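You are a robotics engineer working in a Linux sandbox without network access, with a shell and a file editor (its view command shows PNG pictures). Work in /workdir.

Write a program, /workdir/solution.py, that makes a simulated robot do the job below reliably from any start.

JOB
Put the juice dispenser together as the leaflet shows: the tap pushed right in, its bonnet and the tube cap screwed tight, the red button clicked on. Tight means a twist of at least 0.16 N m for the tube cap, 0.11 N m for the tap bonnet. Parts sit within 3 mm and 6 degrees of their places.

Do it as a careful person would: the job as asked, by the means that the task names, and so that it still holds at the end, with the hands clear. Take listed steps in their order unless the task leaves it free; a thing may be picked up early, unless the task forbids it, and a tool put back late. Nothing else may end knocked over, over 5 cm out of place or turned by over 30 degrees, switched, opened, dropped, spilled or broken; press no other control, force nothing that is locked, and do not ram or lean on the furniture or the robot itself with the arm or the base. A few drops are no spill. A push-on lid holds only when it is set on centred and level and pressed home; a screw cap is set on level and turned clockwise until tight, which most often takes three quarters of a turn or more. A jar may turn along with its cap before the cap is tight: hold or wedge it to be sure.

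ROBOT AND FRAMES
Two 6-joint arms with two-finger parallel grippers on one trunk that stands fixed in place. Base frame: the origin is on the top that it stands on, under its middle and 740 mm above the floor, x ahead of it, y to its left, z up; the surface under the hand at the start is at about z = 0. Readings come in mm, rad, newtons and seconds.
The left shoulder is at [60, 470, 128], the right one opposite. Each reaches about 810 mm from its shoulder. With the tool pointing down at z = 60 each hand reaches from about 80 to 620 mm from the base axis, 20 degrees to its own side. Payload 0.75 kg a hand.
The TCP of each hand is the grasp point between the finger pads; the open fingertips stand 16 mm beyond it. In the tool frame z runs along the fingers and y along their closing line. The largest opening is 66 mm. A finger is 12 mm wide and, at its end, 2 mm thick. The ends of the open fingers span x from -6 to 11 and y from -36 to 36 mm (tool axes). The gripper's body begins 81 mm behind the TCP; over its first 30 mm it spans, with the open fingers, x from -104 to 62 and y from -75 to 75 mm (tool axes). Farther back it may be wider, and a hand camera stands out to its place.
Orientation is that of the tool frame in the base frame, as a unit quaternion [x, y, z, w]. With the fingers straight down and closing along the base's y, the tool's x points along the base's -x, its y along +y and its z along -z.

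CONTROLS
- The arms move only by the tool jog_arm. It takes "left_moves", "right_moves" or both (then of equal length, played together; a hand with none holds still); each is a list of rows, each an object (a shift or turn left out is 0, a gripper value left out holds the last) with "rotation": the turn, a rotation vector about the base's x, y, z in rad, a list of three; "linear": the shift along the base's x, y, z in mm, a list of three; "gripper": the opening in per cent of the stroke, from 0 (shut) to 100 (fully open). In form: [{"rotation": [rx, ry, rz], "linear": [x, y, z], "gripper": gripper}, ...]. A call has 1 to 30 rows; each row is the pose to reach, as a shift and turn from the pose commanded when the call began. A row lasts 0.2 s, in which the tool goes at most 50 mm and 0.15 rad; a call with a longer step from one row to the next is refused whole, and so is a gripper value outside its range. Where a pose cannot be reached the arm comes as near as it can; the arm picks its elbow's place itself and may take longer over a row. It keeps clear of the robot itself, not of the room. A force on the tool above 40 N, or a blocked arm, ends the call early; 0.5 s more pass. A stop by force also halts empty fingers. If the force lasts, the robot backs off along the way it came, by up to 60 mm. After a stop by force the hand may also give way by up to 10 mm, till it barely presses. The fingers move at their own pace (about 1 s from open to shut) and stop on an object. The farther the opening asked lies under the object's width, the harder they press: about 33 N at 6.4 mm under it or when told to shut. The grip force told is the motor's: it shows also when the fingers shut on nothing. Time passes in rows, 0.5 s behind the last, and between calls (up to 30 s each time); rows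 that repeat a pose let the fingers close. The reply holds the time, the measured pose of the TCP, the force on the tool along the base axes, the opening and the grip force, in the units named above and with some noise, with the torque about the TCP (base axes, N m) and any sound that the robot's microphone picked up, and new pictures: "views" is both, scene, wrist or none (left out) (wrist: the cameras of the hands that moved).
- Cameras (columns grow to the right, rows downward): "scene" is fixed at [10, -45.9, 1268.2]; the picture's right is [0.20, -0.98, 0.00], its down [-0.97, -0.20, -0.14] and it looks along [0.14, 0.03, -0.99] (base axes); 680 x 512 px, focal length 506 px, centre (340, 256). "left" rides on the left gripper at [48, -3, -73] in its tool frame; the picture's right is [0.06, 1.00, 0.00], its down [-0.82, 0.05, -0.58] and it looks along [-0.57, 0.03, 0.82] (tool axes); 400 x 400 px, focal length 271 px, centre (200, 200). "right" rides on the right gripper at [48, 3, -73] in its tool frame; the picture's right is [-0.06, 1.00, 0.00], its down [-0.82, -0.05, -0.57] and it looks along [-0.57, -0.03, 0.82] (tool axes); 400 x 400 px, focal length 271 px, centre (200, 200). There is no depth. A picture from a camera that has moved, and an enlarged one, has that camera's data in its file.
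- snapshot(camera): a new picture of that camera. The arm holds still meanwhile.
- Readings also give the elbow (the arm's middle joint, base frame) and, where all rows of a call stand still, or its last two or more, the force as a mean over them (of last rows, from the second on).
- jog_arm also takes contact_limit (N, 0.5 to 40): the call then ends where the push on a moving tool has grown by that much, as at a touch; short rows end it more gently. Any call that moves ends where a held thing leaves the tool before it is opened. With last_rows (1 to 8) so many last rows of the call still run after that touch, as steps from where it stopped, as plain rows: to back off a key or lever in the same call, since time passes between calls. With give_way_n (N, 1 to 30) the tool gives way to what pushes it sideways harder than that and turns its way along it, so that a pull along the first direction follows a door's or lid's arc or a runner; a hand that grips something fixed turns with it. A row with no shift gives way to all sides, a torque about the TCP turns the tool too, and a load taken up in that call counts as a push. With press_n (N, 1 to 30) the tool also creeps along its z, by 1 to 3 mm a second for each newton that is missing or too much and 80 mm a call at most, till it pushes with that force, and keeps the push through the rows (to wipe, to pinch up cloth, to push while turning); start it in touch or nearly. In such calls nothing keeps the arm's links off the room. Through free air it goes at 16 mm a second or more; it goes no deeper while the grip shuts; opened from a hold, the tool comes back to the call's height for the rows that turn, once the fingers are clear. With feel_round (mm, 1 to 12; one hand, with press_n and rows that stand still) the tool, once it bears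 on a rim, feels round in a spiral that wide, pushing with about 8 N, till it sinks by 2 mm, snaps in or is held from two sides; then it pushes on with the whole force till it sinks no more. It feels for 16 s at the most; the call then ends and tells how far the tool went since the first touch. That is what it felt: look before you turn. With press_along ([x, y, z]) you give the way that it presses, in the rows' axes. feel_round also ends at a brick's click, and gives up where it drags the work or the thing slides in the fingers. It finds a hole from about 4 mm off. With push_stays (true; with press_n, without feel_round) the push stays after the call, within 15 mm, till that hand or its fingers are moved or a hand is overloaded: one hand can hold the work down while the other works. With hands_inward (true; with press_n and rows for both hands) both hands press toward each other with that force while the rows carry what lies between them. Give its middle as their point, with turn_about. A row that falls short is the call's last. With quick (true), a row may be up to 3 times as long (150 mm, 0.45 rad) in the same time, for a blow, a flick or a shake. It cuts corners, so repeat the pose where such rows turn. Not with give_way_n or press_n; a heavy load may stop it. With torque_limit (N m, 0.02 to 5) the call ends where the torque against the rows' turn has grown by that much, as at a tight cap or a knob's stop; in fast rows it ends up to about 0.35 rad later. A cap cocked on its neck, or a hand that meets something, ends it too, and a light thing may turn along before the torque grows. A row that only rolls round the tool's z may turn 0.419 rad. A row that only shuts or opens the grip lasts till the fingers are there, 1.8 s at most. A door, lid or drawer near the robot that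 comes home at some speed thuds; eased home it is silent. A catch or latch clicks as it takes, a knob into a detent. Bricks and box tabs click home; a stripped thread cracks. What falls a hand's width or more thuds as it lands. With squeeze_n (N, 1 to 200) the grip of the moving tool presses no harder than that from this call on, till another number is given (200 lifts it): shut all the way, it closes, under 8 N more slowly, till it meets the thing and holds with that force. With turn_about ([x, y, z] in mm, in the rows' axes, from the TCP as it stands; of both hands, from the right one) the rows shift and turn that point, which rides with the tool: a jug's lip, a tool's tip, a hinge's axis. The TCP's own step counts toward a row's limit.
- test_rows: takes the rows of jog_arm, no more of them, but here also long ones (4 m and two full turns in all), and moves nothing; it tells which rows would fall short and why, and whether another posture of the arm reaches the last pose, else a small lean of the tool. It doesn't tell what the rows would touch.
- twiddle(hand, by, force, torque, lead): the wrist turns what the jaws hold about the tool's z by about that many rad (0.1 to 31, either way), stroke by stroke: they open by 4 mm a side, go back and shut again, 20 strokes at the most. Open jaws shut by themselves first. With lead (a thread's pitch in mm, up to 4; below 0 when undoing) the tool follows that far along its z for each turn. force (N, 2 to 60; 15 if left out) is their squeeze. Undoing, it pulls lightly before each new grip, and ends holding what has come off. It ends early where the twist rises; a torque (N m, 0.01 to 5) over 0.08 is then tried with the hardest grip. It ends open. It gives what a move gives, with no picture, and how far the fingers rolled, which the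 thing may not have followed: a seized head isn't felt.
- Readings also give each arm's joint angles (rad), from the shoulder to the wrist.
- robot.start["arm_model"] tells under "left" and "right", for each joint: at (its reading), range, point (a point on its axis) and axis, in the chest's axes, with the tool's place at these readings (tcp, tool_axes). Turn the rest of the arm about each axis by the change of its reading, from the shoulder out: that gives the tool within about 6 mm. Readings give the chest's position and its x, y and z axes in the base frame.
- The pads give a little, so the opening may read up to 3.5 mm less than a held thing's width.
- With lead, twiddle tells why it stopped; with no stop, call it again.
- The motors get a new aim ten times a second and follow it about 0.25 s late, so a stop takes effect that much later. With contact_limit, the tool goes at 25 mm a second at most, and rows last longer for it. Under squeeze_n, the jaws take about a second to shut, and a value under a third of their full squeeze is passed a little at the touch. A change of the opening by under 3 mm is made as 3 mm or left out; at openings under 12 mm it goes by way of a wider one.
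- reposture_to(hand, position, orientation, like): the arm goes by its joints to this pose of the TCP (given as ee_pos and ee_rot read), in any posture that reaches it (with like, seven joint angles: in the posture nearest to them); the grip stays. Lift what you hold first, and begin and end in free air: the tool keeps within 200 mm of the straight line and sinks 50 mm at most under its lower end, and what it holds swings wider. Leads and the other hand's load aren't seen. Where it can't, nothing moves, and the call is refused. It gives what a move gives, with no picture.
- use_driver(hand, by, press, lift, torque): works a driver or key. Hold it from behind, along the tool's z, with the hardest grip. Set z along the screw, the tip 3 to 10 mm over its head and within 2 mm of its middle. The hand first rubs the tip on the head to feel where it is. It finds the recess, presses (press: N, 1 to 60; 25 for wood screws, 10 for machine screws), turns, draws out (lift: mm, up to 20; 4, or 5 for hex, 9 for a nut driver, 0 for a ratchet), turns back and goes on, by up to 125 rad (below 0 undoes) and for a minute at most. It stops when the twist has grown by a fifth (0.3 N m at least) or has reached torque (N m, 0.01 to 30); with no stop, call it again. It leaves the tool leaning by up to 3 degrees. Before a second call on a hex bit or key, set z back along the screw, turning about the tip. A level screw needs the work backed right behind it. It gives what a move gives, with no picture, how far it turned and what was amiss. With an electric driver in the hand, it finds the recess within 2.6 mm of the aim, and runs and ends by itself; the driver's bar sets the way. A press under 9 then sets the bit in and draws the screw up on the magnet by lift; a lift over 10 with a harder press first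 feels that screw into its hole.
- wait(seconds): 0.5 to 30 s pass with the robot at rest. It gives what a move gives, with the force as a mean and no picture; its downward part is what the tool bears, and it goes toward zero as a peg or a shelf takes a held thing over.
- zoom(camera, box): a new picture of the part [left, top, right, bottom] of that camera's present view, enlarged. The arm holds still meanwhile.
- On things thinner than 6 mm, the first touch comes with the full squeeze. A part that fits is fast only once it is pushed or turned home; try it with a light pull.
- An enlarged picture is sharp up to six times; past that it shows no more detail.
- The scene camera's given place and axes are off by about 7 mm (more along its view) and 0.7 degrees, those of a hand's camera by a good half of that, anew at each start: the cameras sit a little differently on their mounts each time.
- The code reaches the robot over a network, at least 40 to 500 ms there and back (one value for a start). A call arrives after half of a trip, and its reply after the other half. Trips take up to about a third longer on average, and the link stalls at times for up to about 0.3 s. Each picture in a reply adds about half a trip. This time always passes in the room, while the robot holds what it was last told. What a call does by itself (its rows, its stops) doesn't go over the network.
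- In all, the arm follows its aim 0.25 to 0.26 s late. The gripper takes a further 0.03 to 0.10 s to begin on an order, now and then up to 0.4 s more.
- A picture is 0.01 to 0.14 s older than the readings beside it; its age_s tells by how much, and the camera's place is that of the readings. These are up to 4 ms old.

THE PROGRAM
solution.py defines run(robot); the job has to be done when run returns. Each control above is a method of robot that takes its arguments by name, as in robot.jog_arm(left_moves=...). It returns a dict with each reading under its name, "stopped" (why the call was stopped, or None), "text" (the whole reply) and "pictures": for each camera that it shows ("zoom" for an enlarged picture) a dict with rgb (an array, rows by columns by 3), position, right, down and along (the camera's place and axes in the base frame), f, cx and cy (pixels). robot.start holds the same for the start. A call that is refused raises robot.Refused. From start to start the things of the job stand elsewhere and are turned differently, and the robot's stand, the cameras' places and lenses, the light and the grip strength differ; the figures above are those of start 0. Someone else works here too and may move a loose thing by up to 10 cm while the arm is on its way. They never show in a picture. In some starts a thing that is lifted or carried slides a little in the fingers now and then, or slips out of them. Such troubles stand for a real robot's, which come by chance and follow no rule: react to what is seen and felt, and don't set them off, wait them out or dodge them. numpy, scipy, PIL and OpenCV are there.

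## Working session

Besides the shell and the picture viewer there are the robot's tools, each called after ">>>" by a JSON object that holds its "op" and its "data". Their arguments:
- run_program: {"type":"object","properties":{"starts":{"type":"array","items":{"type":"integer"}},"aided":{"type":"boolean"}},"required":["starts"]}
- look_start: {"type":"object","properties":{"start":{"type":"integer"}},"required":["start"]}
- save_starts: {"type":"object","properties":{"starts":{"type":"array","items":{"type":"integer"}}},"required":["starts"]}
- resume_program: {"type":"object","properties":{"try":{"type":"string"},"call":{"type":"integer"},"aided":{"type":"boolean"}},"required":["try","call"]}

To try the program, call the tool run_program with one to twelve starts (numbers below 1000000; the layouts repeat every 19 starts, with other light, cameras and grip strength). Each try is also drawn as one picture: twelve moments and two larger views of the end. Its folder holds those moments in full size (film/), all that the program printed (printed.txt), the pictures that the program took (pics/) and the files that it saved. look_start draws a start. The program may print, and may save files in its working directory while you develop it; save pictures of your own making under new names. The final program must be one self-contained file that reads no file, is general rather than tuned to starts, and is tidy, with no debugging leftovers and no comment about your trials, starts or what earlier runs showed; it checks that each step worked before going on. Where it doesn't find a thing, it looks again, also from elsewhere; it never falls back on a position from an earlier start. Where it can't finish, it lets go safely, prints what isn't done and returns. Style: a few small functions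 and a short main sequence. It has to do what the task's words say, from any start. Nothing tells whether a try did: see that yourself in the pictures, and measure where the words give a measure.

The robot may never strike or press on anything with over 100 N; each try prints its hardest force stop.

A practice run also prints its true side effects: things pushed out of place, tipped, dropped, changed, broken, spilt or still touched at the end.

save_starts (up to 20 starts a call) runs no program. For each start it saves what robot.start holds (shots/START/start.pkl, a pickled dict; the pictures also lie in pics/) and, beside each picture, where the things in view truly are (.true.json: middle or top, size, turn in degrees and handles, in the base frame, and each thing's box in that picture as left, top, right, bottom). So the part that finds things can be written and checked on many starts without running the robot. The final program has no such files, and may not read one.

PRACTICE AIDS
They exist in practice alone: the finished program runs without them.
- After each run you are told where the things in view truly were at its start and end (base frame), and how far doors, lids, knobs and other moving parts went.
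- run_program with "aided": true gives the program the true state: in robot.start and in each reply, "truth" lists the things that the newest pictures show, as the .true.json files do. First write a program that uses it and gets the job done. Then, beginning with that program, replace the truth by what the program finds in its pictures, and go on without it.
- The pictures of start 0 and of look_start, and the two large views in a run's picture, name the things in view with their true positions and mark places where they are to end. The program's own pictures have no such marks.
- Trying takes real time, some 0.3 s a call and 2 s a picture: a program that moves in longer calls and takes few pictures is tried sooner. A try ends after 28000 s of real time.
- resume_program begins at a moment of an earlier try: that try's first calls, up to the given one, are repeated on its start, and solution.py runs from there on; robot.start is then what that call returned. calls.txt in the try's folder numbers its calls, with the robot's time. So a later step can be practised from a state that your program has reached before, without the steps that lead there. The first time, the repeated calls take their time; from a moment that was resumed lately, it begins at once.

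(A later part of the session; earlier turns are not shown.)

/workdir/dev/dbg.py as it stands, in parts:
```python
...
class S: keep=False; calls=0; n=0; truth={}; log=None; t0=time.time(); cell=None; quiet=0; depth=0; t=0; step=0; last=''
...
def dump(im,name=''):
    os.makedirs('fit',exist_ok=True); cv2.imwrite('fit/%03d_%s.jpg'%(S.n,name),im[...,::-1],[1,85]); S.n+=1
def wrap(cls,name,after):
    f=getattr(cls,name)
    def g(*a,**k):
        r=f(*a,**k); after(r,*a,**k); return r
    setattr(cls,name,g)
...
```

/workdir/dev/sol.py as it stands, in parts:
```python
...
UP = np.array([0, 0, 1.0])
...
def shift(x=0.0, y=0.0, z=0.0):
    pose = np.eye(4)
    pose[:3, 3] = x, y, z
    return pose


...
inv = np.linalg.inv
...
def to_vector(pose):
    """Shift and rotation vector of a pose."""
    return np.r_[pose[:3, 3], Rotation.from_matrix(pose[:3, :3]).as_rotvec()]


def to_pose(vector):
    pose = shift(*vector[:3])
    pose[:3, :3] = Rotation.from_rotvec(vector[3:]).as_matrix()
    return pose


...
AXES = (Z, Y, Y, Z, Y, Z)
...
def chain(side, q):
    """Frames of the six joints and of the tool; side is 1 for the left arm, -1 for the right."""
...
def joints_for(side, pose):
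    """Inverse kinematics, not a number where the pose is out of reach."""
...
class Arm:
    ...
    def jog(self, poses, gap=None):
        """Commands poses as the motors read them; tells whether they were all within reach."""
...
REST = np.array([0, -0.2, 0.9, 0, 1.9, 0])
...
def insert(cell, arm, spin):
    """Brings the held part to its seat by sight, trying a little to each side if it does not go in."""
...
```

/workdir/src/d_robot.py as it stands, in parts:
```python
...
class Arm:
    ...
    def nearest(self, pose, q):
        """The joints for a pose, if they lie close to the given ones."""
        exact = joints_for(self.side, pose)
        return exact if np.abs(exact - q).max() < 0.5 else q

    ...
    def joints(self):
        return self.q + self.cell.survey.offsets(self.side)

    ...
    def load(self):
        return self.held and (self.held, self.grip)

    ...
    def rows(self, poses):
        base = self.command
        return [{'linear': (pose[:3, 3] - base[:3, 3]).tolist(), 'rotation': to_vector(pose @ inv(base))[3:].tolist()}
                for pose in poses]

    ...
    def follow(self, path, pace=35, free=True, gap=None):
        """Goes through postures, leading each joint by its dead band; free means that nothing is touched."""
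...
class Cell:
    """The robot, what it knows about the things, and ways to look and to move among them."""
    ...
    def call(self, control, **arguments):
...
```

```bash
cd /workdir; cat > solution.py <<'E'
import sys; sys.path.insert(0,'/workdir/dev')
from dbg import *
def run(robot):
    c=Cell(robot); D=[]
    for arm in c.arms: arm.follow([np.r_[arm.joints[0],REST[1:]],REST])
    for arm in c.arms:
        for k,q in enumerate(np.array([(0.3,-.5,2.0,0,1.5,0),(0.6,0.1,1.3,.5,1.5,1),(0.9,.65,.75,0,1.3,0),(1.0,.4,1.0,1.2,1.6,-1)])):
            arm.follow([q]); q=arm.nearest(arm.command,arm.q)
            for d in (3,3.3,3.4,0,-.3,-.4,-1.2,2,2.15):
                arm.jog(list(chain(arm.side,np.array([q+np.radians(d)*np.array([1,-1,1,1,1,1])]))[-1]))
                D.append((arm.side,k,d,arm.nearest(arm.command,arm.q),arm.q,arm.force))
        arm.follow([REST])
    pickle.dump(D,open('lag.pkl','wb'))
E
```

```text
(no output)
```

>>> {"op": "run_program", "data": {"starts": [57,58,9,4], "aided": true}}

```text
start 57: the program ran to its end; ended at 117 s after 84 calls; force stops 0; side effects: none; picture: runs/071_start57/film.png
truly, at the start (base frame, mm): dispenser stand middle [343.0, -10.0, 74.0], turned 88.0 degrees; drip pan middle [176.0, 210.0, 8.0], turned 147.0 degrees; drip grid middle [243.0, 354.0, 11.0], turned 5.0 degrees; cooling block middle [270.0, 510.0, 11.0], turned -48.0 degrees; juice tank middle [421.0, 207.0, 60.0], turned -122.0 degrees; tap body middle [290.0, -359.0, 12.0], turned 2.0 degrees; ice tube middle [451.0, -146.0, 60.0], turned 159.0 degrees; tank lid middle [442.0, -293.0, 24.0], turned -85.0 degrees; tap bonnet middle [121.0, 9.0, 8.0], turned -121.0 degrees; tap button middle [350.0, -421.0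, 8.0], turned 14.0 degrees; tube cap middle [308.0, -145.0, 8.0], turned -84.0 degrees; tap holder middle [194.0, -242.0, 14.0], turned -72.0 degrees
truly, at the end (base frame, mm): dispenser stand middle [343.0, -10.0, 74.0], turned 88.0 degrees; drip pan middle [176.0, 210.0, 8.0], turned 147.0 degrees; drip grid middle [243.0, 354.0, 11.0], turned 5.0 degrees; cooling block middle [270.0, 510.0, 11.0], turned -48.0 degrees; juice tank middle [421.0, 207.0, 60.0], turned -122.0 degrees; tap body middle [290.0, -359.0, 12.0], turned 2.0 degrees; ice tube middle [451.0, -146.0, 60.0], turned 159.0 degrees; tank lid middle [442.0, -293.0, 24.0], turned -85.0 degrees; tap bonnet middle [121.0, 9.0, 8.0], turned -121.0 degrees; tap button middle [350.0, -421.0, 8.0], turned 14.0 degrees; tube cap middle [308.0, -145.0, 8.0], turned -84.0 degrees

start 58: the program ran to its end; ended at 115 s after 84 calls; force stops 0; side effects: none; picture: runs/071_start58/film.png
truly, at the start (base frame, mm): dispenser stand middle [365.0, -35.0, 74.0], turned -77.0 degrees; drip pan middle [178.0, -92.0, 8.0], turned -72.0 degrees; drip grid middle [167.0, 119.0, 11.0], turned 57.0 degrees; cooling block middle [127.0, 285.0, 11.0], turned 170.0 degrees; juice tank middle [380.0, 291.0, 60.0], turned 95.0 degrees; tap body middle [178.0, -371.0, 12.0], turned 89.0 degrees; valve plunger middle [249.0, -340.0, 35.0], turned -90.0 degrees; ice tube middle [410.0, -193.0, 60.0], turned -65.0 degrees; tank lid middle [418.0, -359.0, 24.0], turned 101.0 degrees; tap bonnet middle [278.0, -176.0, 8.0], turned -70.0 degrees; tap button middle [98.0, -336.0, 8.0], turned -157.0 degrees; tube cap middle [340.0, -190.0, 8.0], turned -90.0 degrees; tap holder middle [270.0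, -305.0, 14.0], turned -90.0 degrees; leaflet middle [624.0, -321.0, 133.0], turned -90.0 degrees
truly, at the end (base frame, mm): dispenser stand middle [365.0, -35.0, 74.0], turned -77.0 degrees; drip pan middle [178.0, -92.0, 8.0], turned -72.0 degrees; drip grid middle [167.0, 119.0, 11.0], turned 57.0 degrees; cooling block middle [127.0, 285.0, 11.0], turned 170.0 degrees; juice tank middle [380.0, 291.0, 60.0], turned 95.0 degrees; tap body middle [178.0, -371.0, 12.0], turned 89.0 degrees; valve plunger middle [249.0, -340.0, 35.0], turned -90.0 degrees; ice tube middle [410.0, -193.0, 60.0], turned -65.0 degrees; tank lid middle [418.0, -359.0, 24.0], turned 101.0 degrees; tap bonnet middle [278.0, -176.0, 8.0], turned -70.0 degrees; tap button middle [98.0, -336.0, 8.0], turned -157.0 degrees; tube cap middle [340.0, -190.0, 8.0], turned -90.0 degrees

start 9: the program ran to its end; ended at 116 s after 84 calls; force stops 0; side effects: none; picture: runs/071_start9/film.png
truly, at the start (base frame, mm): dispenser stand middle [295.0, -62.0, 74.0], turned -89.0 degrees; drip pan middle [46.0, 238.0, 8.0], turned 130.0 degrees; drip grid middle [105.0, 54.0, 11.0], turned 44.0 degrees; cooling block middle [336.0, 100.0, 11.0], turned -166.0 degrees; juice tank middle [494.0, 173.0, 60.0], turned 16.0 degrees; tap body middle [194.0, -188.0, 12.0], turned -42.0 degrees; ice tube middle [378.0, -204.0, 60.0], turned -68.0 degrees; tank lid middle [362.0, -339.0, 24.0], turned -29.0 degrees; tap bonnet middle [67.0, -216.0, 8.0], turned -176.0 degrees; tap button middle [63.0, -315.0, 8.0], turned -7.0 degrees; tube cap middle [303.0, -183.0, 8.0], turned -98.0 degrees; tap holder middle [205.0, -308.0, 14.0], turned -98.0 degrees; leaflet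 middle [579.0, -330.0, 133.0], turned -90.0 degrees
truly, at the end (base frame, mm): dispenser stand middle [295.0, -62.0, 74.0], turned -89.0 degrees; drip pan middle [46.0, 238.0, 8.0], turned 130.0 degrees; drip grid middle [105.0, 54.0, 11.0], turned 44.0 degrees; cooling block middle [336.0, 100.0, 11.0], turned -166.0 degrees; juice tank middle [494.0, 173.0, 60.0], turned 16.0 degrees; tap body middle [194.0, -188.0, 12.0], turned -42.0 degrees; ice tube middle [378.0, -204.0, 60.0], turned -68.0 degrees; tank lid middle [362.0, -339.0, 24.0], turned -29.0 degrees; tap bonnet middle [67.0, -216.0, 8.0], turned -176.0 degrees; tap button middle [63.0, -315.0, 8.0], turned -7.0 degrees; tube cap middle [303.0, -183.0, 8.0], turned -98.0 degrees

start 4: the program ran to its end; ended at 124 s after 84 calls; force stops 0; side effects: none; picture: runs/071_start4/film.png
truly, at the start (base frame, mm): dispenser stand middle [368.0, -1.0, 74.0], turned -88.0 degrees; drip pan middle [385.0, 202.0, 8.0], turned 166.0 degrees; drip grid middle [227.0, 157.0, 11.0], turned 66.0 degrees; cooling block middle [277.0, 345.0, 11.0], turned -179.0 degrees; juice tank middle [602.0, 241.0, 60.0], turned 60.0 degrees; tap body middle [175.0, -41.0, 12.0], turned -152.0 degrees; valve plunger middle [221.0, -271.0, 35.0], turned -77.0 degrees; ice tube middle [456.0, -172.0, 60.0], turned -8.0 degrees; tank lid middle [398.0, -418.0, 24.0], turned 69.0 degrees; tap bonnet middle [331.0, -133.0, 8.0], turned 47.0 degrees; tap button middle [165.0, -341.0, 8.0], turned 96.0 degrees; tube cap middle [338.0, -248.0, 8.0], turned 111.0 degrees; tap holder middle [234.0, -232.0, 14.0], turned -77.0 degrees
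truly, at the end (base frame, mm): dispenser stand middle [368.0, -1.0, 74.0], turned -88.0 degrees; drip pan middle [385.0, 202.0, 8.0], turned 166.0 degrees; drip grid middle [227.0, 157.0, 11.0], turned 66.0 degrees; cooling block middle [277.0, 345.0, 11.0], turned -179.0 degrees; juice tank middle [602.0, 241.0, 60.0], turned 60.0 degrees; tap body middle [175.0, -41.0, 12.0], turned -152.0 degrees; valve plunger middle [221.0, -271.0, 35.0], turned -77.0 degrees; ice tube middle [456.0, -172.0, 60.0], turned -8.0 degrees; tank lid middle [398.0, -418.0, 24.0], turned 69.0 degrees; tap bonnet middle [331.0, -133.0, 8.0], turned 47.0 degrees; tap button middle [165.0, -341.0, 8.0], turned 96.0 degrees; tube cap middle [338.0, -248.0, 8.0], turned 111.0 degrees
```

```bash
cd /workdir/dev; cat > t22.py <<'E'
import pickle,numpy as np
np.set_printoptions(precision=2,suppress=True,linewidth=200)
sg=np.array([1,-1,1,1,1,1])
for s in 57,58,9,4:
    D=pickle.load(open('/workdir/runs/071_start%d/lag.pkl'%s,'rb'))
    for i in range(0,len(D),9):
        L=np.degrees([d[3]-d[4] for d in D[i:i+9]])*sg
        print(s,D[i][:2],'band',(L[[0,7]].mean(0)-L[[3,6]].mean(0))/2,'sag',(L[[0,7]].mean(0)+L[[3,6]].mean(0))/2*sg)
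        if s==57 and i==18: print(L, np.degrees([d[4]-D[i][4] for d in D[i:i+9]])*sg)
E
python3 t22.py
```

```text
57 (1, 0) band [-0.02  0.24  0.44  0.39  0.19 -0.17] sag [ 0.97  0.25  0.26 -0.94 -0.7   1.1 ]
57 (1, 1) band [ 0.03  0.52  0.31  0.26  0.29 -0.08] sag [-0.07  0.01 -0.46  0.42  0.26 -0.66]
57 (1, 2) band [-0.12  1.21  0.81  0.31 -0.   -0.01] sag [ 0.26 -0.42 -0.94 -0.92  0.2   0.48]
[[ 0.14  1.1  -0.98 -0.68  0.72  0.49]
 [ 0.4   1.26 -0.87 -0.58  0.58  0.44]
 [ 0.36  1.18 -1.15 -0.49  0.79  0.4 ]
 [ 0.54 -0.73 -1.59 -1.27  0.11  0.36]
 [ 0.2  -0.68 -1.6  -1.35  0.24  0.44]
 [ 0.19 -0.69 -1.72 -1.3   0.29  0.26]
 [ 0.23 -0.86 -1.91 -1.18  0.29  0.61]
 [ 0.13  2.15  0.71 -0.54 -0.32  0.46]
 [ 0.26  1.93  0.29 -0.62 -0.23  0.45]] [[ 0.   -0.    0.    0.    0.    0.  ]
 [ 0.04  0.14  0.19  0.2   0.45  0.35]
 [ 0.18  0.31  0.57  0.21  0.33  0.48]
 [-3.4  -1.17 -2.38 -2.41 -2.39 -2.88]
 [-3.36 -1.53 -2.68 -2.63 -2.81 -3.25]
 [-3.45 -1.62 -2.66 -2.78 -2.97 -3.18]
 [-4.29 -2.24 -3.26 -3.7  -3.77 -4.32]
 [-1.   -2.06 -2.69 -1.14  0.05 -0.97]
 [-0.97 -1.68 -2.12 -0.91  0.1  -0.81]]
57 (1, 3) band [-0.01  0.6   0.07  0.22  0.41  0.19] sag [ 0.1  -1.57  0.97 -0.61 -0.81 -0.89]
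57 (-1, 0) band [ 0.17  0.29  0.55  0.33  0.27 -0.02] sag [ 1.55  0.34  0.67 -1.1  -1.32  1.84]
57 (-1, 1) band [0.22 0.45 0.23 0.2  0.36 0.19] sag [ 0.09  0.07 -0.19  0.21 -0.05 -0.35]
57 (-1, 2) band [-0.    0.83  0.28  0.14  0.36  0.06] sag [ 0.31 -0.54 -0.44 -1.01 -0.4   0.66]
57 (-1, 3) band [ 0.01  0.73  0.43  0.2   0.33 -0.04] sag [ 0.06 -1.46  1.37 -0.59 -1.02 -1.37]
58 (1, 0) band [0.31 0.23 0.34 0.24 0.37 0.19] sag [ 1.61  0.01  1.29 -1.26 -1.63  1.66]
58 (1, 1) band [0.   0.69 0.49 0.32 0.44 0.13] sag [-0.07  0.02  0.15  0.22 -0.1  -0.65]
58 (1, 2) band [-0.08  0.78  0.14  0.17  0.38  0.17] sag [ 0.44 -1.07  0.72 -1.28 -0.96  0.68]
58 (1, 3) band [-0.12  0.83  0.64  0.3   0.43  0.11] sag [ 0.14 -1.35  1.   -0.7  -1.31 -1.06]
58 (-1, 0) band [0.2  0.39 0.5  0.42 0.37 0.02] sag [ 0.86  0.15  0.14 -0.71 -0.36  0.93]
58 (-1, 1) band [0.1  0.61 0.65 0.23 0.13 0.11] sag [-0.15 -0.14 -0.16  0.47 -0.01 -0.79]
58 (-1, 2) band [-0.09  1.13  0.8   0.28  0.2   0.06] sag [ 0.07 -0.57 -0.97 -0.85  0.33  0.26]
58 (-1, 3) band [-0.02  0.75  0.64  0.24  0.33  0.11] sag [ 0.03 -1.24  0.46 -0.75 -0.58 -0.72]
9 (1, 0) band [0.34 0.26 0.62 0.19 0.11 0.44] sag [ 0.78  0.25  0.03 -0.21 -0.19  0.76]
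9 (1, 1) band [0.09 0.61 0.62 0.37 0.18 0.08] sag [-0.27 -0.57  0.24  1.06 -0.27 -0.91]
9 (1, 2) band [-0.05  0.85  0.29  0.26  0.52  0.22] sag [-0.01 -0.53 -1.06 -0.07  0.7  -0.01]
9 (1, 3) band [-0.1   0.74  0.49  0.34  0.33  0.08] sag [ 0.13 -1.19  0.2  -0.45  0.13 -0.54]
9 (-1, 0) band [ 0.03  0.33  0.75  0.27 -0.02  0.1 ] sag [ 0.12  0.1  -0.32 -0.23  0.11  0.13]
9 (-1, 1) band [0.19 0.69 0.58 0.18 0.21 0.2 ] sag [-0.18 -0.51 -0.14  0.66  0.26 -0.52]
9 (-1, 2) band [-0.1   1.08  0.83  0.23  0.08  0.27] sag [ 0.19 -0.82 -0.82 -0.56  0.47  0.34]
9 (-1, 3) band [-0.05  0.61  0.29  0.33  0.29  0.19] sag [ 0.15 -0.86 -0.29 -0.51 -0.18 -0.24]
4 (1, 0) band [0.16 0.32 0.64 0.31 0.09 0.08] sag [ 0.81  0.33  0.7  -0.91 -1.15  0.73]
4 (1, 1) band [ 0.    0.76  0.71  0.36  0.22 -0.06] sag [-0.03 -0.1   0.09  0.42 -0.04 -0.74]
4 (1, 2) band [-0.04  0.82  0.5   0.17  0.25  0.12] sag [ 0.38 -0.7  -0.24 -1.03 -0.27  0.61]
4 (1, 3) band [0.01 0.76 0.49 0.23 0.33 0.18] sag [ 0.25 -1.68  1.49 -0.66 -1.23 -1.2 ]
4 (-1, 0) band [0.21 0.32 0.34 0.31 0.46 0.16] sag [ 1.19  0.19  0.72 -0.99 -1.24  1.24]
4 (-1, 1) band [0.18 0.73 0.74 0.29 0.05 0.09] sag [-0.17  0.   -0.44  0.38  0.26 -0.71]
4 (-1, 2) band [-0.1   0.85  0.35  0.3   0.18  0.17] sag [ 0.42 -1.15  0.22 -1.02 -0.48  0.54]
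4 (-1, 3) band [-0.03  0.56  0.06  0.36  0.5   0.3 ] sag [ 0.03 -1.38  0.95 -0.62 -0.88 -1.1 ]
```

```bash
cd /workdir; cat > solution.py <<'E'
import sys; sys.path.insert(0,'/workdir/dev')
from dbg import *
def run(robot):
    c=Cell(robot); D=[]
    for arm in c.arms: arm.follow([np.r_[arm.joints[0],REST[1:]],REST])
    arm=c.left
    def rec(k,d): D.append((k,d,S.t,arm.nearest(arm.command,arm.q),arm.q,arm.force,arm.moment))
    wrap(Cell,'call',on_call)
    for k,q in enumerate(np.array([(0.6,0.1,1.3,.5,1.5,1),(0.9,.65,.75,0,1.3,0)])):
        arm.follow([q]); q=arm.nearest(arm.command,arm.q); rec(k,0)
        for d in [None]*4+list(np.arange(1,11)*.4)+[None]*6+list(4-np.arange(1,15)*.4)+[None]*6+[3]+[None]*6:
            if d is None: c.call('wait',seconds=1)
            else: arm.jog(list(chain(arm.side,np.array([q+np.radians(d)*np.array([1,-1,1,1,1,1])]))[-1]))
            rec(k,d)
    pickle.dump(D,open('lag.pkl','wb'))
E
```

```text
(no output)
```

>>> {"op": "run_program", "data": {"starts": [57], "aided": true}}

```text
start 57: the program ran to its end; ended at 133 s after 98 calls; force stops 0; side effects: none; picture: runs/072_start57/film.png
truly, at the start (base frame, mm): dispenser stand middle [343.0, -10.0, 74.0], turned 88.0 degrees; drip pan middle [176.0, 210.0, 8.0], turned 147.0 degrees; drip grid middle [243.0, 354.0, 11.0], turned 5.0 degrees; cooling block middle [270.0, 510.0, 11.0], turned -48.0 degrees; juice tank middle [421.0, 207.0, 60.0], turned -122.0 degrees; tap body middle [290.0, -359.0, 12.0], turned 2.0 degrees; ice tube middle [451.0, -146.0, 60.0], turned 159.0 degrees; tank lid middle [442.0, -293.0, 24.0], turned -85.0 degrees; tap bonnet middle [121.0, 9.0, 8.0], turned -121.0 degrees; tap button middle [350.0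, -421.0, 8.0], turned 14.0 degrees; tube cap middle [308.0, -145.0, 8.0], turned -84.0 degrees; tap holder middle [194.0, -242.0, 14.0], turned -72.0 degrees
truly, at the end (base frame, mm): dispenser stand middle [343.0, -10.0, 74.0], turned 88.0 degrees; drip pan middle [176.0, 210.0, 8.0], turned 147.0 degrees; drip grid middle [243.0, 354.0, 11.0], turned 5.0 degrees; cooling block middle [270.0, 510.0, 11.0], turned -48.0 degrees; juice tank middle [421.0, 207.0, 60.0], turned -122.0 degrees; tap body middle [290.0, -359.0, 12.0], turned 2.0 degrees; ice tube middle [451.0, -146.0, 60.0], turned 159.0 degrees; tank lid middle [442.0, -293.0, 24.0], turned -85.0 degrees; tap bonnet middle [121.0, 9.0, 8.0], turned -121.0 degrees; tap button middle [350.0, -421.0, 8.0], turned 14.0 degrees; tube cap middle [308.0, -145.0, 8.0], turned -84.0 degrees; tap holder middle [194.0, -242.0, 14.0], turned -72.0 degrees; leaflet middle [629.0, -338.0, 133.0], turned -91.0 degrees
```

```bash
cd /workdir/dev; cat > t22.py <<'E'
import pickle,numpy as np
from sol import *
np.set_printoptions(precision=2,suppress=True,linewidth=200,floatmode='fixed',sign=' ')
sg=np.array([1,-1,1,1,1,1])
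def torque(q,F,M):
    fr=chain(1,q); p=fr[-1][:3,3]
    return -np.array([fr[j][:3,a]*(-1 if a==Z else 1)@(M+np.cross(p-fr[j][:3,3],F)) for j,a in enumerate(AXES)])
D=pickle.load(open('/workdir/runs/072_start57/lag.pkl','rb'))
for i,(k,d,t,c,q,F,M) in enumerate(D):
    if i%48==0: q0=q
    if k==1: print('%5s'%(d if d is None else round(d,1)),'%.1f'%t,'q',np.degrees(q-q0)*sg,'lag',np.degrees(c-q)*sg,'tau',(torque(q,F,M)*sg)[:5])
E
python3 t22.py
```

```text
    0 75.1 q [ 0.00 -0.00  0.00  0.00  0.00  0.00] lag [ 0.39 -0.16 -0.77 -1.12 -0.44  0.37] tau [  321.54   828.01 -2258.58   120.16 -2026.07]
 None 76.7 q [ 0.00 -0.00  0.00  0.00  0.00  0.00] lag [ 0.39 -0.16 -0.77 -1.12 -0.44  0.37] tau [  160.10   778.91 -2198.24    68.66 -1986.96]
 None 78.4 q [ 0.00 -0.00  0.00  0.00  0.00  0.00] lag [ 0.39 -0.16 -0.77 -1.12 -0.44  0.37] tau [  218.19   854.12 -2209.65    87.25 -1958.39]
 None 80.0 q [ 0.00 -0.00  0.00  0.00  0.00  0.00] lag [ 0.39 -0.16 -0.77 -1.12 -0.44  0.37] tau [ -364.63   470.22 -2014.69   -99.31 -1954.78]
 None 81.6 q [ 0.00 -0.00  0.00  0.00  0.00  0.00] lag [ 0.39 -0.16 -0.77 -1.12 -0.44  0.37] tau [   33.90  1778.88 -2914.85    37.12 -2228.80]
  0.4 82.6 q [ 0.49 -0.03  0.83  0.01 -0.43  0.42] lag [ 0.31  0.27 -1.20 -0.73  0.40  0.35] tau [ 155.52 -162.09  158.01   47.40   84.47]
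  0.8 83.4 q [ 0.76 -0.12  0.65  0.29  0.22  0.73] lag [ 0.44  0.76 -0.63 -0.61  0.14  0.44] tau [  19.73  962.51 -459.20   14.08   21.81]
  1.2 84.4 q [ 1.23 -0.03  0.94  0.80  0.68  1.23] lag [ 0.36  1.06 -0.52 -0.73  0.08  0.33] tau [ 465.53  453.15  659.81  143.26  963.89]
  1.6 85.2 q [ 1.56  0.10  1.89  1.13  0.53  1.58] lag [ 0.43  1.33 -1.06 -0.66  0.63  0.39] tau [ 112.20 -359.14 2287.53    3.42 2262.67]
  2.0 86.1 q [ 1.95  0.18  1.86  1.61  1.25  1.64] lag [ 0.45  1.66 -0.63 -0.74  0.31  0.72] tau [-210.41  712.02 1389.01  -84.61 1877.95]
  2.4 87.0 q [ 2.37  1.13  2.98  2.01  1.14  2.14] lag [ 0.43  1.11 -1.35 -0.73  0.82  0.63] tau [-128.55 -403.10 2981.06  -99.08 2947.02]
  2.8 87.8 q [ 2.78  1.08  2.80  2.20  1.98  2.68] lag [ 0.41  1.56 -0.77 -0.52  0.39  0.49] tau [  392.19   891.63  1412.27   107.80  1987.17]
  3.2 88.8 q [ 3.29  1.57  3.21  2.54  2.52  3.20] lag [ 0.30  1.46 -0.78 -0.47  0.25  0.37] tau [  163.15  1976.31 -1167.30    96.70  -172.82]
  3.6 89.6 q [ 3.56  1.81  3.31  3.20  2.59  3.55] lag [ 0.43  1.63 -0.48 -0.72  0.57  0.41] tau [  186.17   166.91  1893.77    15.43  2100.47]
  4.0 90.4 q [ 3.93  2.03  3.28  3.54  3.46  4.01] lag [ 0.46  1.81 -0.05 -0.67  0.10  0.36] tau [  386.64   173.50  1857.75    79.57  2072.48]
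 None 92.1 q [ 3.90  2.09  3.38  3.66  3.37  3.96] lag [ 0.50  1.75 -0.15 -0.78  0.19  0.41] tau [  133.87   202.51  1590.93     2.54  1800.57]
 None 93.7 q [ 3.90  2.09  3.38  3.66  3.37  3.96] lag [ 0.50  1.75 -0.15 -0.78  0.19  0.41] tau [  730.04   353.93  1755.24   196.84  2060.88]
 None 95.3 q [ 3.90  2.09  3.38  3.66  3.37  3.96] lag [ 0.50  1.75 -0.15 -0.78  0.19  0.41] tau [  511.53   105.55  1709.43   123.01  1876.17]
 None 97.0 q [ 3.90  2.09  3.38  3.66  3.37  3.96] lag [ 0.50  1.75 -0.15 -0.78  0.19  0.41] tau [  285.95   555.80  1535.62    58.54  1934.37]
 None 98.6 q [ 3.90  2.09  3.38  3.66  3.37  3.96] lag [ 0.50  1.75 -0.15 -0.78  0.19  0.41] tau [  445.06    33.72  1717.94    99.93  1845.85]
 None 100.3 q [ 3.90  2.09  3.38  3.66  3.37  3.96] lag [ 0.50  1.75 -0.15 -0.78  0.19  0.41] tau [-484.57  646.36 1403.40 -191.37 1838.35]
  3.6 101.1 q [ 3.93  1.93  3.07  3.45  3.39  3.90] lag [ 0.07  1.50 -0.24 -0.97 -0.23  0.06] tau [  54.49 -340.15 1554.89  -27.10 1472.86]
  3.2 101.9 q [ 3.43  2.10  3.41  3.05  2.66  3.33] lag [ 0.16  0.94 -0.98 -0.97  0.10  0.24] tau [-263.91  895.38 -370.85  -68.57   88.11]
  2.8 102.7 q [ 3.03  2.05  2.86  2.60  2.48  2.75] lag [ 0.17  0.59 -0.83 -0.92 -0.11  0.42] tau [ 324.80 -252.84  272.09   98.13  154.96]
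  2.4 103.6 q [ 2.51  1.89  2.40  2.61  1.99  2.28] lag [ 0.28  0.35 -0.77 -1.33 -0.02  0.49] tau [  36.40 -546.71  767.93   -9.71  526.80]
  2.0 104.4 q [ 2.43  1.99  2.31  1.84  1.32  2.00] lag [-0.04 -0.16 -1.08 -0.96  0.24  0.36] tau [  25.97 -521.59  221.48    0.69  -43.77]
  1.6 105.3 q [ 1.81  1.71  1.89  1.71  1.12  1.75] lag [ 0.19 -0.27 -1.07 -1.23  0.05  0.22] tau [  181.26  1375.78 -2769.32   113.39 -2233.68]
  1.2 106.3 q [ 1.53  1.22  1.30  1.13  0.83  1.33] lag [ 0.07 -0.19 -0.88 -1.05 -0.07  0.24] tau [   25.30  1150.51 -2766.03    51.20 -2369.42]
  0.8 107.1 q [ 1.12  0.99  1.17  0.72  0.54  0.77] lag [ 0.08 -0.36 -1.14 -1.04 -0.18  0.39] tau [  -18.52   144.99 -1824.31    14.78 -1896.87]
  0.4 108.2 q [ 0.58  0.44  0.63  0.49 -0.19  0.70] lag [ 0.22 -0.20 -1.00 -1.22  0.15  0.06] tau [  172.05  1766.49 -2921.65    90.26 -2223.09]
  0.0 109.0 q [ 0.28  0.03  0.16  0.00 -0.17  0.18] lag [ 0.11 -0.19 -0.93 -1.13 -0.26  0.19] tau [  274.55  1041.29 -2332.48   106.50 -1986.46]
 -0.4 109.9 q [-0.16 -0.18 -0.02 -0.28 -1.00 -0.37] lag [ 0.15 -0.39 -1.15 -1.25  0.16  0.33] tau [ -73.08 -474.57 -430.49  -21.67 -727.77]
 -0.8 110.7 q [-0.48 -0.57 -0.27 -0.64 -1.25 -0.93] lag [ 0.07 -0.39 -1.30 -1.28  0.01  0.50] tau [  236.26  1081.22 -2482.61    84.91 -2138.27]
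 -1.2 111.6 q [-0.83 -1.16 -1.20 -1.37 -1.31 -0.92] lag [ 0.02 -0.21 -0.77 -0.95 -0.32  0.08] tau [ -393.76   307.59 -1449.02  -121.60 -1440.45]
 -1.6 112.5 q [-1.34 -1.26 -1.20 -1.56 -1.96 -1.73] lag [ 0.13 -0.50 -1.17 -1.16 -0.08  0.50] tau [    5.70   637.30 -1925.76     0.13 -1787.39]
 None 114.1 q [-1.38 -1.24 -1.08 -1.54 -2.07 -1.77] lag [ 0.17 -0.52 -1.29 -1.18  0.03  0.54] tau [  292.02  1423.75 -2640.38    87.56 -2148.01]
 None 115.8 q [-1.38 -1.24 -1.08 -1.54 -2.07 -1.77] lag [ 0.17 -0.52 -1.29 -1.18  0.03  0.54] tau [  -87.82   581.99 -2205.28   -28.53 -2123.05]
 None 117.4 q [-1.38 -1.24 -1.08 -1.54 -2.07 -1.77] lag [ 0.17 -0.52 -1.29 -1.18  0.03  0.54] tau [  -35.75  1144.55 -2386.92   -12.83 -2018.99]
 None 119.0 q [-1.38 -1.24 -1.08 -1.54 -2.07 -1.77] lag [ 0.17 -0.52 -1.29 -1.18  0.03  0.54] tau [  281.77  1155.79 -2365.14    84.70 -1988.87]
 None 120.7 q [-1.38 -1.24 -1.08 -1.54 -2.07 -1.77] lag [ 0.17 -0.52 -1.29 -1.18  0.03  0.54] tau [ -225.66   444.21 -1995.85   -70.72 -1966.12]
 None 122.3 q [-1.39 -1.27 -1.12 -1.54 -2.05 -1.78] lag [ 0.18 -0.50 -1.25 -1.19  0.01  0.55] tau [  -42.41   824.80 -2211.22   -14.66 -1999.24]
    3 123.3 q [ 3.39  1.29  2.26  2.38  2.36  3.00] lag [ 0.01  1.55 -0.03 -0.50  0.20  0.37] tau [ 191.83 -262.83 2557.63    8.68 2603.95]
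 None 125.0 q [ 3.33  1.36  2.45  2.59  2.39  3.04] lag [ 0.06  1.47 -0.22 -0.72  0.18  0.33] tau [ 501.77 -224.24 2823.53  101.25 2905.78]
 None 126.6 q [ 3.33  1.36  2.45  2.59  2.39  3.04] lag [ 0.06  1.47 -0.22 -0.72  0.18  0.33] tau [-368.92  229.40 2313.59 -167.70 2601.00]
 None 128.3 q [ 3.33  1.36  2.45  2.59  2.39  3.04] lag [ 0.06  1.47 -0.22 -0.72  0.18  0.33] tau [-332.62 -239.78 2459.27 -163.37 2502.82]
 None 129.9 q [ 3.33  1.36  2.45  2.59  2.39  3.04] lag [ 0.06  1.47 -0.22 -0.72  0.18  0.33] tau [  27.26 -478.55 2771.17  -54.83 2709.32]
 None 131.5 q [ 3.33  1.36  2.45  2.59  2.39  3.04] lag [ 0.06  1.47 -0.22 -0.72  0.18  0.33] tau [-332.63 -239.78 2459.28 -163.35 2502.82]
 None 133.2 q [ 3.33  1.36  2.45  2.59  2.39  3.04] lag [ 0.06  1.47 -0.22 -0.72  0.18  0.33] tau [-368.91 -783.02 2941.32 -190.56 2724.43]
```

```bash
cd /workdir; sed -i 's/def rec(k,d): D.append((k,d,S.t,/def rec(k,d): S.R.append((S.r,arm.command)); D.append((k,d,S.t,/; s/wrap(Cell,.call.,on_call)/wrap(Cell,"call",on_call); S.R=[]; wrap(Cell,"call",lambda r,*a,**k: setattr(S,"r",{x:y for x,y in r.items() if x.startswith("left")}))/; s/pickle.dump(D,/pickle.dump((D,S.R),/' solution.py; cat solution.py | tail -14
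```

```text
from dbg import *
def run(robot):
    c=Cell(robot); D=[]
    for arm in c.arms: arm.follow([np.r_[arm.joints[0],REST[1:]],REST])
    arm=c.left
    def rec(k,d): S.R.append((S.r,arm.command)); D.append((k,d,S.t,arm.nearest(arm.command,arm.q),arm.q,arm.force,arm.moment))
    wrap(Cell,"call",on_call); S.R=[]; wrap(Cell,"call",lambda r,*a,**k: setattr(S,"r",{x:y for x,y in r.items() if x.startswith("left")}))
    for k,q in enumerate(np.array([(0.6,0.1,1.3,.5,1.5,1),(0.9,.65,.75,0,1.3,0)])):
        arm.follow([q]); q=arm.nearest(arm.command,arm.q); rec(k,0)
        for d in [None]*4+list(np.arange(1,11)*.4)+[None]*6+list(4-np.arange(1,15)*.4)+[None]*6+[3]+[None]*6:
            if d is None: c.call('wait',seconds=1)
            else: arm.jog(list(chain(arm.side,np.array([q+np.radians(d)*np.array([1,-1,1,1,1,1])]))[-1]))
            rec(k,d)
    pickle.dump((D,S.R),open('lag.pkl','wb'))
```

>>> {"op": "run_program", "data": {"starts": [57], "aided": true}}

```text
start 57: the program ran to its end; ended at 134 s after 98 calls; force stops 0; side effects: none; picture: runs/073_start57/film.png
truly, at the start (base frame, mm): dispenser stand middle [343.0, -10.0, 74.0], turned 88.0 degrees; drip pan middle [176.0, 210.0, 8.0], turned 147.0 degrees; drip grid middle [243.0, 354.0, 11.0], turned 5.0 degrees; cooling block middle [270.0, 510.0, 11.0], turned -48.0 degrees; juice tank middle [421.0, 207.0, 60.0], turned -122.0 degrees; tap body middle [290.0, -359.0, 12.0], turned 2.0 degrees; ice tube middle [451.0, -146.0, 60.0], turned 159.0 degrees; tank lid middle [442.0, -293.0, 24.0], turned -85.0 degrees; tap bonnet middle [121.0, 9.0, 8.0], turned -121.0 degrees; tap button middle [350.0, -421.0, 8.0], turned 14.0 degrees; tube cap middle [308.0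, -145.0, 8.0], turned -84.0 degrees; tap holder middle [194.0, -242.0, 14.0], turned -72.0 degrees
truly, at the end (base frame, mm): dispenser stand middle [343.0, -10.0, 74.0], turned 88.0 degrees; drip pan middle [176.0, 210.0, 8.0], turned 147.0 degrees; drip grid middle [243.0, 354.0, 11.0], turned 5.0 degrees; cooling block middle [270.0, 510.0, 11.0], turned -48.0 degrees; juice tank middle [421.0, 207.0, 60.0], turned -122.0 degrees; tap body middle [290.0, -359.0, 12.0], turned 2.0 degrees; ice tube middle [451.0, -146.0, 60.0], turned 159.0 degrees; tank lid middle [442.0, -293.0, 24.0], turned -85.0 degrees; tap bonnet middle [121.0, 9.0, 8.0], turned -121.0 degrees; tap button middle [350.0, -421.0, 8.0], turned 14.0 degrees; tube cap middle [308.0, -145.0, 8.0], turned -84.0 degrees; tap holder middle [194.0, -242.0, 14.0], turned -72.0 degrees; leaflet middle [629.0, -338.0, 133.0], turned -91.0 degrees
```

```bash
cd /workdir/dev; cat > t22.py <<'E'
import pickle,numpy as np
from sol import *
np.set_printoptions(precision=2,suppress=True,linewidth=200,floatmode='fixed',sign=' ')
sg=np.array([1,-1,1,1,1,1])
def torque(q,F,M):
    fr=chain(1,q); p=fr[-1][:3,3]
    return -np.array([fr[j][:3,a]*(-1 if a==Z else 1)@(M+np.cross(p-fr[j][:3,3],F)/1000) for j,a in enumerate(AXES)])
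D,R=pickle.load(open('/workdir/runs/073_start57/lag.pkl','rb'))
for i,((k,d,t,c,q,F,M),(r,C)) in enumerate(zip(D,R)):
    qq=np.delete(r['left_joint angles'],2); P=chain(1,qq)[-1]; Q=chain(1,q)[-1]
    if k==1 and d is not None: print('%5s'%(d if d is None else round(d,1)),'lag raw',np.degrees(c-qq)*sg,'tau',(torque(q,F,M)*sg)[:5],'pose-FK',Q[:3,3]-P[:3,3],np.degrees(to_vector(Q@inv(P))[3:]))
E
python3 t22.py
```

```text
    0 lag raw [ 0.45  0.08 -0.18 -1.14 -0.80  0.45] tau [ 0.08  0.85 -2.53 -0.01 -2.39] pose-FK [-0.04 -0.43 -0.33] [-0.01 -0.06  0.02]
  0.4 lag raw [ 0.22  0.48 -0.98 -0.74  0.29  0.34] tau [-0.19 -0.46  1.30 -0.03  1.21] pose-FK [ 0.41  0.23 -0.17] [-0.01 -0.04  0.06]
  0.8 lag raw [ 0.44  0.88 -0.58 -0.74  0.23  0.57] tau [-0.35 -0.63  1.61 -0.04  1.49] pose-FK [-0.07 -0.28 -0.15] [ 0.01  0.03  0.09]
  1.2 lag raw [ 0.33  1.28 -0.36 -0.51  0.23  0.34] tau [ 0.24 -0.73  2.66  0.11  2.52] pose-FK [-0.20 -0.07 -0.68] [ 0.01  0.01  0.02]
  1.6 lag raw [ 0.44  1.39 -0.76 -0.62  0.63  0.74] tau [ 0.28 -0.43  2.62  0.16  2.62] pose-FK [-0.21 -0.11  0.17] [-0.06  0.02  0.05]
  2.0 lag raw [ 0.44  1.39 -0.76 -0.51  0.62  0.68] tau [ 0.18  0.25  2.21  0.17  2.56] pose-FK [-0.28 -0.11 -0.74] [-0.01  0.13  0.03]
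  2.4 lag raw [ 0.33  1.39 -0.76 -0.45  0.51  0.45] tau [-0.23 -0.27  2.81 -0.01  2.89] pose-FK [ 0.31 -0.06  0.27] [ 0.03 -0.07  0.10]
  2.8 lag raw [ 0.55  1.56 -0.47 -1.03  0.28  0.56] tau [-0.03  0.18  1.85  0.02  2.14] pose-FK [-0.30 -0.19 -0.07] [ 0.01 -0.14 -0.02]
  3.2 lag raw [ 0.27  1.68 -0.19 -0.63  0.28  0.27] tau [ 0.56 -1.32  3.34  0.03  2.94] pose-FK [-0.46 -0.50  0.10] [-0.09 -0.09 -0.07]
  3.6 lag raw [ 0.32  1.79 -0.08 -0.46 -0.01  0.33] tau [ 0.31 -0.36  2.38  0.13  2.40] pose-FK [ 0.45  0.16  0.16] [-0.03 -0.09  0.11]
  4.0 lag raw [ 0.32  1.79 -0.08 -0.52 -0.18  0.67] tau [-0.11  1.43 -0.49  0.05  0.31] pose-FK [-0.19  0.28  0.26] [-0.01  0.06  0.07]
  3.6 lag raw [ 0.26  1.39 -0.25 -1.26 -0.58  0.56] tau [ 0.20  1.38 -1.00  0.01 -0.39] pose-FK [-0.20 -0.23  0.20] [-0.07 -0.05  0.03]
  3.2 lag raw [ 0.15  0.99 -0.07 -0.91 -0.58  0.16] tau [ 0.19  1.35 -1.83  0.05 -1.22] pose-FK [-0.42 -0.28  0.75] [-0.02  0.02 -0.03]
  2.8 lag raw [ 0.32  0.59 -0.47 -1.26 -0.18  0.33] tau [-0.39 -0.95  1.40 -0.20  0.90] pose-FK [-0.14 -0.22  0.75] [-0.07 -0.16 -0.03]
  2.4 lag raw [ 0.04  0.19 -0.87 -1.03 -0.12  0.33] tau [ 0.36 -0.32  0.21  0.02 -0.00] pose-FK [ 0.55 -0.13  0.79] [-0.17 -0.15  0.09]
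  2.0 lag raw [ 0.27 -0.21 -0.87 -1.31 -0.18  0.16] tau [ 0.21  0.92 -2.30  0.07 -2.03] pose-FK [-0.26 -0.28 -0.66] [ 0.04  0.02  0.05]
  1.6 lag raw [ 0.16 -0.04 -0.59 -1.03 -0.52  0.28] tau [-0.09  1.03 -2.44 -0.05 -2.07] pose-FK [-0.48 -0.47  0.19] [-0.10 -0.08 -0.01]
  1.2 lag raw [ 0.16 -0.44 -0.99 -1.02  0.23  0.45] tau [-0.08 -0.13 -0.37 -0.09 -0.55] pose-FK [ 0.10 -0.06  0.14] [-0.06  0.07  0.03]
  0.8 lag raw [ 0.16 -0.09 -0.64 -1.25 -0.12  0.57] tau [-0.75 -0.03  0.03 -0.31 -0.05] pose-FK [ 0.01  0.13 -0.17] [-0.03  0.07  0.15]
  0.4 lag raw [-0.07 -0.32 -1.04 -0.91  0.17  0.17] tau [ 0.11  0.86 -2.25 -0.01 -1.96] pose-FK [ 0.48  0.09  0.23] [-0.03  0.08  0.10]
  0.0 lag raw [ 0.22 -0.15 -0.75 -1.31 -0.40  0.63] tau [-0.32  0.32 -1.08 -0.13 -1.09] pose-FK [ 0.72  0.20 -0.18] [-0.05 -0.05  0.04]
 -0.4 lag raw [ 0.05 -0.21 -0.98 -1.13 -0.29  0.57] tau [-0.73  1.06 -2.60 -0.28 -2.32] pose-FK [ 0.16  0.19  0.33] [-0.03  0.10  0.10]
 -0.8 lag raw [-0.07 -0.32 -1.10 -0.90  0.29  0.17] tau [ 0.21 -1.24  1.07 -0.04  0.44] pose-FK [ 0.47  0.21  0.44] [-0.08 -0.00  0.12]
 -1.2 lag raw [ 0.16 -0.43 -1.15 -0.96  0.29  0.34] tau [ 0.06 -0.08 -0.50 -0.08 -0.56] pose-FK [-0.29 -0.68  0.41] [-0.08 -0.03 -0.07]
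 -1.6 lag raw [ 0.22 -0.43 -1.09 -1.36 -0.22  0.57] tau [-0.16  0.59 -1.75 -0.03 -1.70] pose-FK [ 0.37  0.02  0.15] [-0.06 -0.10  0.12]
    3 lag raw [ 0.07  1.59 -0.05 -0.71 -0.09  0.53] tau [ 0.07  0.17  1.56  0.05  1.85] pose-FK [-0.02  0.03  0.72] [-0.11 -0.03 -0.02]
```

```bash
cd /workdir/dev; cat > t23.py <<'E'
import pickle,numpy as np
from sol import *
from scipy.optimize import least_squares
np.set_printoptions(precision=2,suppress=True,linewidth=200)
sg=np.array([1,-1,1,1,1,1]); WAY=[1,1,1,-1,-1,-1,-1,1,1]
A=[]
for n,s in enumerate((57,58,9,4)):
    D=pickle.load(open('/workdir/runs/071_start%d/lag.pkl'%s,'rb'))
    for i,d in enumerate(D): A.append((2*n+(d[0]<0),d[0],chain(d[0],d[3])[-1],d[4],WAY[i%9]*sg,d[1]))
def levers(side,q):
    fr=chain(side,q); pts=[fr[2][:3,3],fr[4][:3,3],(fr[4][:3,3]+fr[6][:3,3])/2]
    return np.array([[fr[j][:3,a]*(-side if a==Z else 1)@np.cross(p-fr[j][:3,3],UP) for p in pts] for j,a in enumerate(AXES)])
L=np.array([levers(a[1],a[3]) for a in A])/100; W=np.array([a[4] for a in A])
def res(x):
    off=x[:48].reshape(8,6); lag=[]
    for k,side,C,q,w,_ in A: lag.append(joints_for(side,shift(*off[k,:3])@C@to_pose(np.r_[0,0,0,np.radians(off[k,3:])]))-q)
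    lag=np.degrees(lag); g=x[48:54]*L[:,:,2]; g[:,1]+=x[54]*L[:,1,0]*USE
    return (lag-g-W*(x[55:61]+x[61:67]*np.abs(L[:,:,2])))
for USE in 1,0:
    r=least_squares(lambda x: np.r_[res(x).ravel(),0.03*x],np.zeros(67)); x=r.x
    print(x[:48].reshape(8,6)); np.set_printoptions(precision=3); print('sag',x[48:55],'band',x[55:61],x[61:67],'rms',res(x).std(0))
E
python3 t23.py
```

```text
[[-0.87  0.78  6.88  0.86 -0.7  -0.04]
 [-1.2  -2.02  9.07 -1.03 -0.54 -0.09]
 [-0.06  1.83  9.45  0.94 -0.47  0.07]
 [-0.34 -0.97  6.29 -0.65 -0.75  0.12]
 [ 0.56  0.65  6.12  0.15 -0.96  0.01]
 [ 0.22  0.4   3.29 -0.3  -0.68  0.03]
 [-0.95  0.67  9.11  0.86 -0.73  0.01]
 [-0.88 -0.57  7.55 -0.94 -0.47  0.01]]
sag [-0.     0.193  0.181  0.459 -0.087  0.     0.101] band [ 0.073 -0.042  0.089  0.212  0.297  0.118] [-0.     0.168  0.106  0.086 -0.362  0.   ] rms [0.189 0.234 0.411 0.164 0.283 0.244]
[[-1.075  0.73   6.954  0.871 -0.706 -0.026]
 [-1.409 -1.975  9.141 -1.045 -0.545 -0.102]
 [-0.267  1.782  9.514  0.952 -0.481  0.089]
 [-0.547 -0.924  6.36  -0.659 -0.754  0.104]
 [ 0.35   0.606  6.193  0.166 -0.97   0.022]
 [ 0.012  0.44   3.369 -0.316 -0.692  0.014]
 [-1.157  0.624  9.182  0.871 -0.733  0.023]
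 [-1.083 -0.525  7.626 -0.956 -0.478 -0.009]]
sag [-0.     0.229  0.172  0.465 -0.027  0.     0.   ] band [ 0.077 -0.08   0.081  0.212  0.297  0.12 ] [ 0.     0.176  0.108  0.085 -0.366  0.   ] rms [0.189 0.245 0.412 0.165 0.284 0.243]
```

```bash
cd /workdir; cat > solution.py <<'E'
import sys; sys.path.insert(0,'/workdir/dev')
from dbg import *
def run(robot):
    c=Cell(robot); np.set_printoptions(precision=2)
    for arm in c.arms: arm.follow([np.r_[arm.joints[0],REST[1:]],REST])
    arm=c.left
    arm.follow([np.array((0.9,0.1,1.3,0,1.5,0))])
    def series(name,f,n=14):
        P=[]
        for i in range(n): f(i); P.append(np.r_[arm.reading[:3,3]-arm.command[:3,3],np.degrees(to_vector(arm.reading@inv(arm.command))[3:])])
        P=np.array(P)[3:]; print(name,'std',P.std(0),'diff',np.diff(P,axis=0).std(0)/2**.5)
    series('same',lambda i: arm.jog([arm.command]))
    series('same x4',lambda i: arm.jog([arm.command]*4))
    series('tiny',lambda i: arm.jog([shift(z=-.05)@arm.command]))
    series('0.3',lambda i: arm.jog([shift(z=-.3)@arm.command]))
    series('2',lambda i: arm.jog([shift(z=-2)@arm.command]))
    series('2 x3',lambda i: arm.jog([shift(z=-2)@arm.command]*3))
    def slow(i):
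        g=shift(z=-2)@arm.command; c.call('jog_arm',left_moves=arm.rows([g]),contact_limit=30); arm.command=g
    series('contact_limit',slow)
    series('8',lambda i: arm.jog([shift(z=8)@arm.command]))
E
```

```text
(no output)
```

>>> {"op": "run_program", "data": {"starts": [57], "aided": true}}

```text
start 57: the program ran to its end; ended at 123 s after 115 calls; force stops 0; side effects: none; picture: runs/074_start57/film.png
truly, at the start (base frame, mm): dispenser stand middle [343.0, -10.0, 74.0], turned 88.0 degrees; drip pan middle [176.0, 210.0, 8.0], turned 147.0 degrees; drip grid middle [243.0, 354.0, 11.0], turned 5.0 degrees; cooling block middle [270.0, 510.0, 11.0], turned -48.0 degrees; juice tank middle [421.0, 207.0, 60.0], turned -122.0 degrees; tap body middle [290.0, -359.0, 12.0], turned 2.0 degrees; ice tube middle [451.0, -146.0, 60.0], turned 159.0 degrees; tank lid middle [442.0, -293.0, 24.0], turned -85.0 degrees; tap bonnet middle [121.0, 9.0, 8.0], turned -121.0 degrees; tap button middle [350.0, -421.0, 8.0], turned 14.0 degrees; tube cap middle [308.0, -145.0, 8.0], turned -84.0 degrees; tap holder middle [194.0, -242.0, 14.0], turned -72.0 degrees
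truly, at the end (base frame, mm): dispenser stand middle [343.0, -10.0, 74.0], turned 88.0 degrees; drip pan middle [176.0, 210.0, 8.0], turned 147.0 degrees; drip grid middle [243.0, 354.0, 11.0], turned 5.0 degrees; cooling block middle [270.0, 510.0, 11.0], turned -48.0 degrees; juice tank middle [421.0, 207.0, 60.0], turned -122.0 degrees; tap body middle [290.0, -359.0, 12.0], turned 2.0 degrees; ice tube middle [451.0, -146.0, 60.0], turned 159.0 degrees; tank lid middle [442.0, -293.0, 24.0], turned -85.0 degrees; tap bonnet middle [121.0, 9.0, 8.0], turned -121.0 degrees; tap button middle [350.0, -421.0, 8.0], turned 14.0 degrees; tube cap middle [308.0, -145.0, 8.0], turned -84.0 degrees
same std [0.   0.   0.05 0.   0.   0.  ] diff [0.   0.   0.02 0.   0.   0.  ]
same x4 std [0. 0. 0. 0. 0. 0.] diff [0. 0. 0. 0. 0. 0.]
tiny std [0.2  0.31 0.51 0.02 0.04 0.  ] diff [0.13 0.19 0.26 0.02 0.03 0.  ]
0.3 std [0.13 0.16 0.44 0.07 0.03 0.  ] diff [0.1  0.13 0.45 0.07 0.02 0.  ]
2 std [0.16 0.27 0.9  0.13 0.08 0.06] diff [0.17 0.28 0.46 0.09 0.04 0.05]
2 x3 std [0.23 0.15 0.64 0.08 0.06 0.06] diff [0.23 0.14 0.36 0.06 0.04 0.06]
contact_limit std [0.25 0.29 0.82 0.09 0.08 0.05] diff [0.11 0.17 0.38 0.04 0.05 0.03]
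8 std [0.29 0.34 2.45 0.2  0.21 0.03] diff [0.26 0.32 0.96 0.09 0.09 0.02]
```

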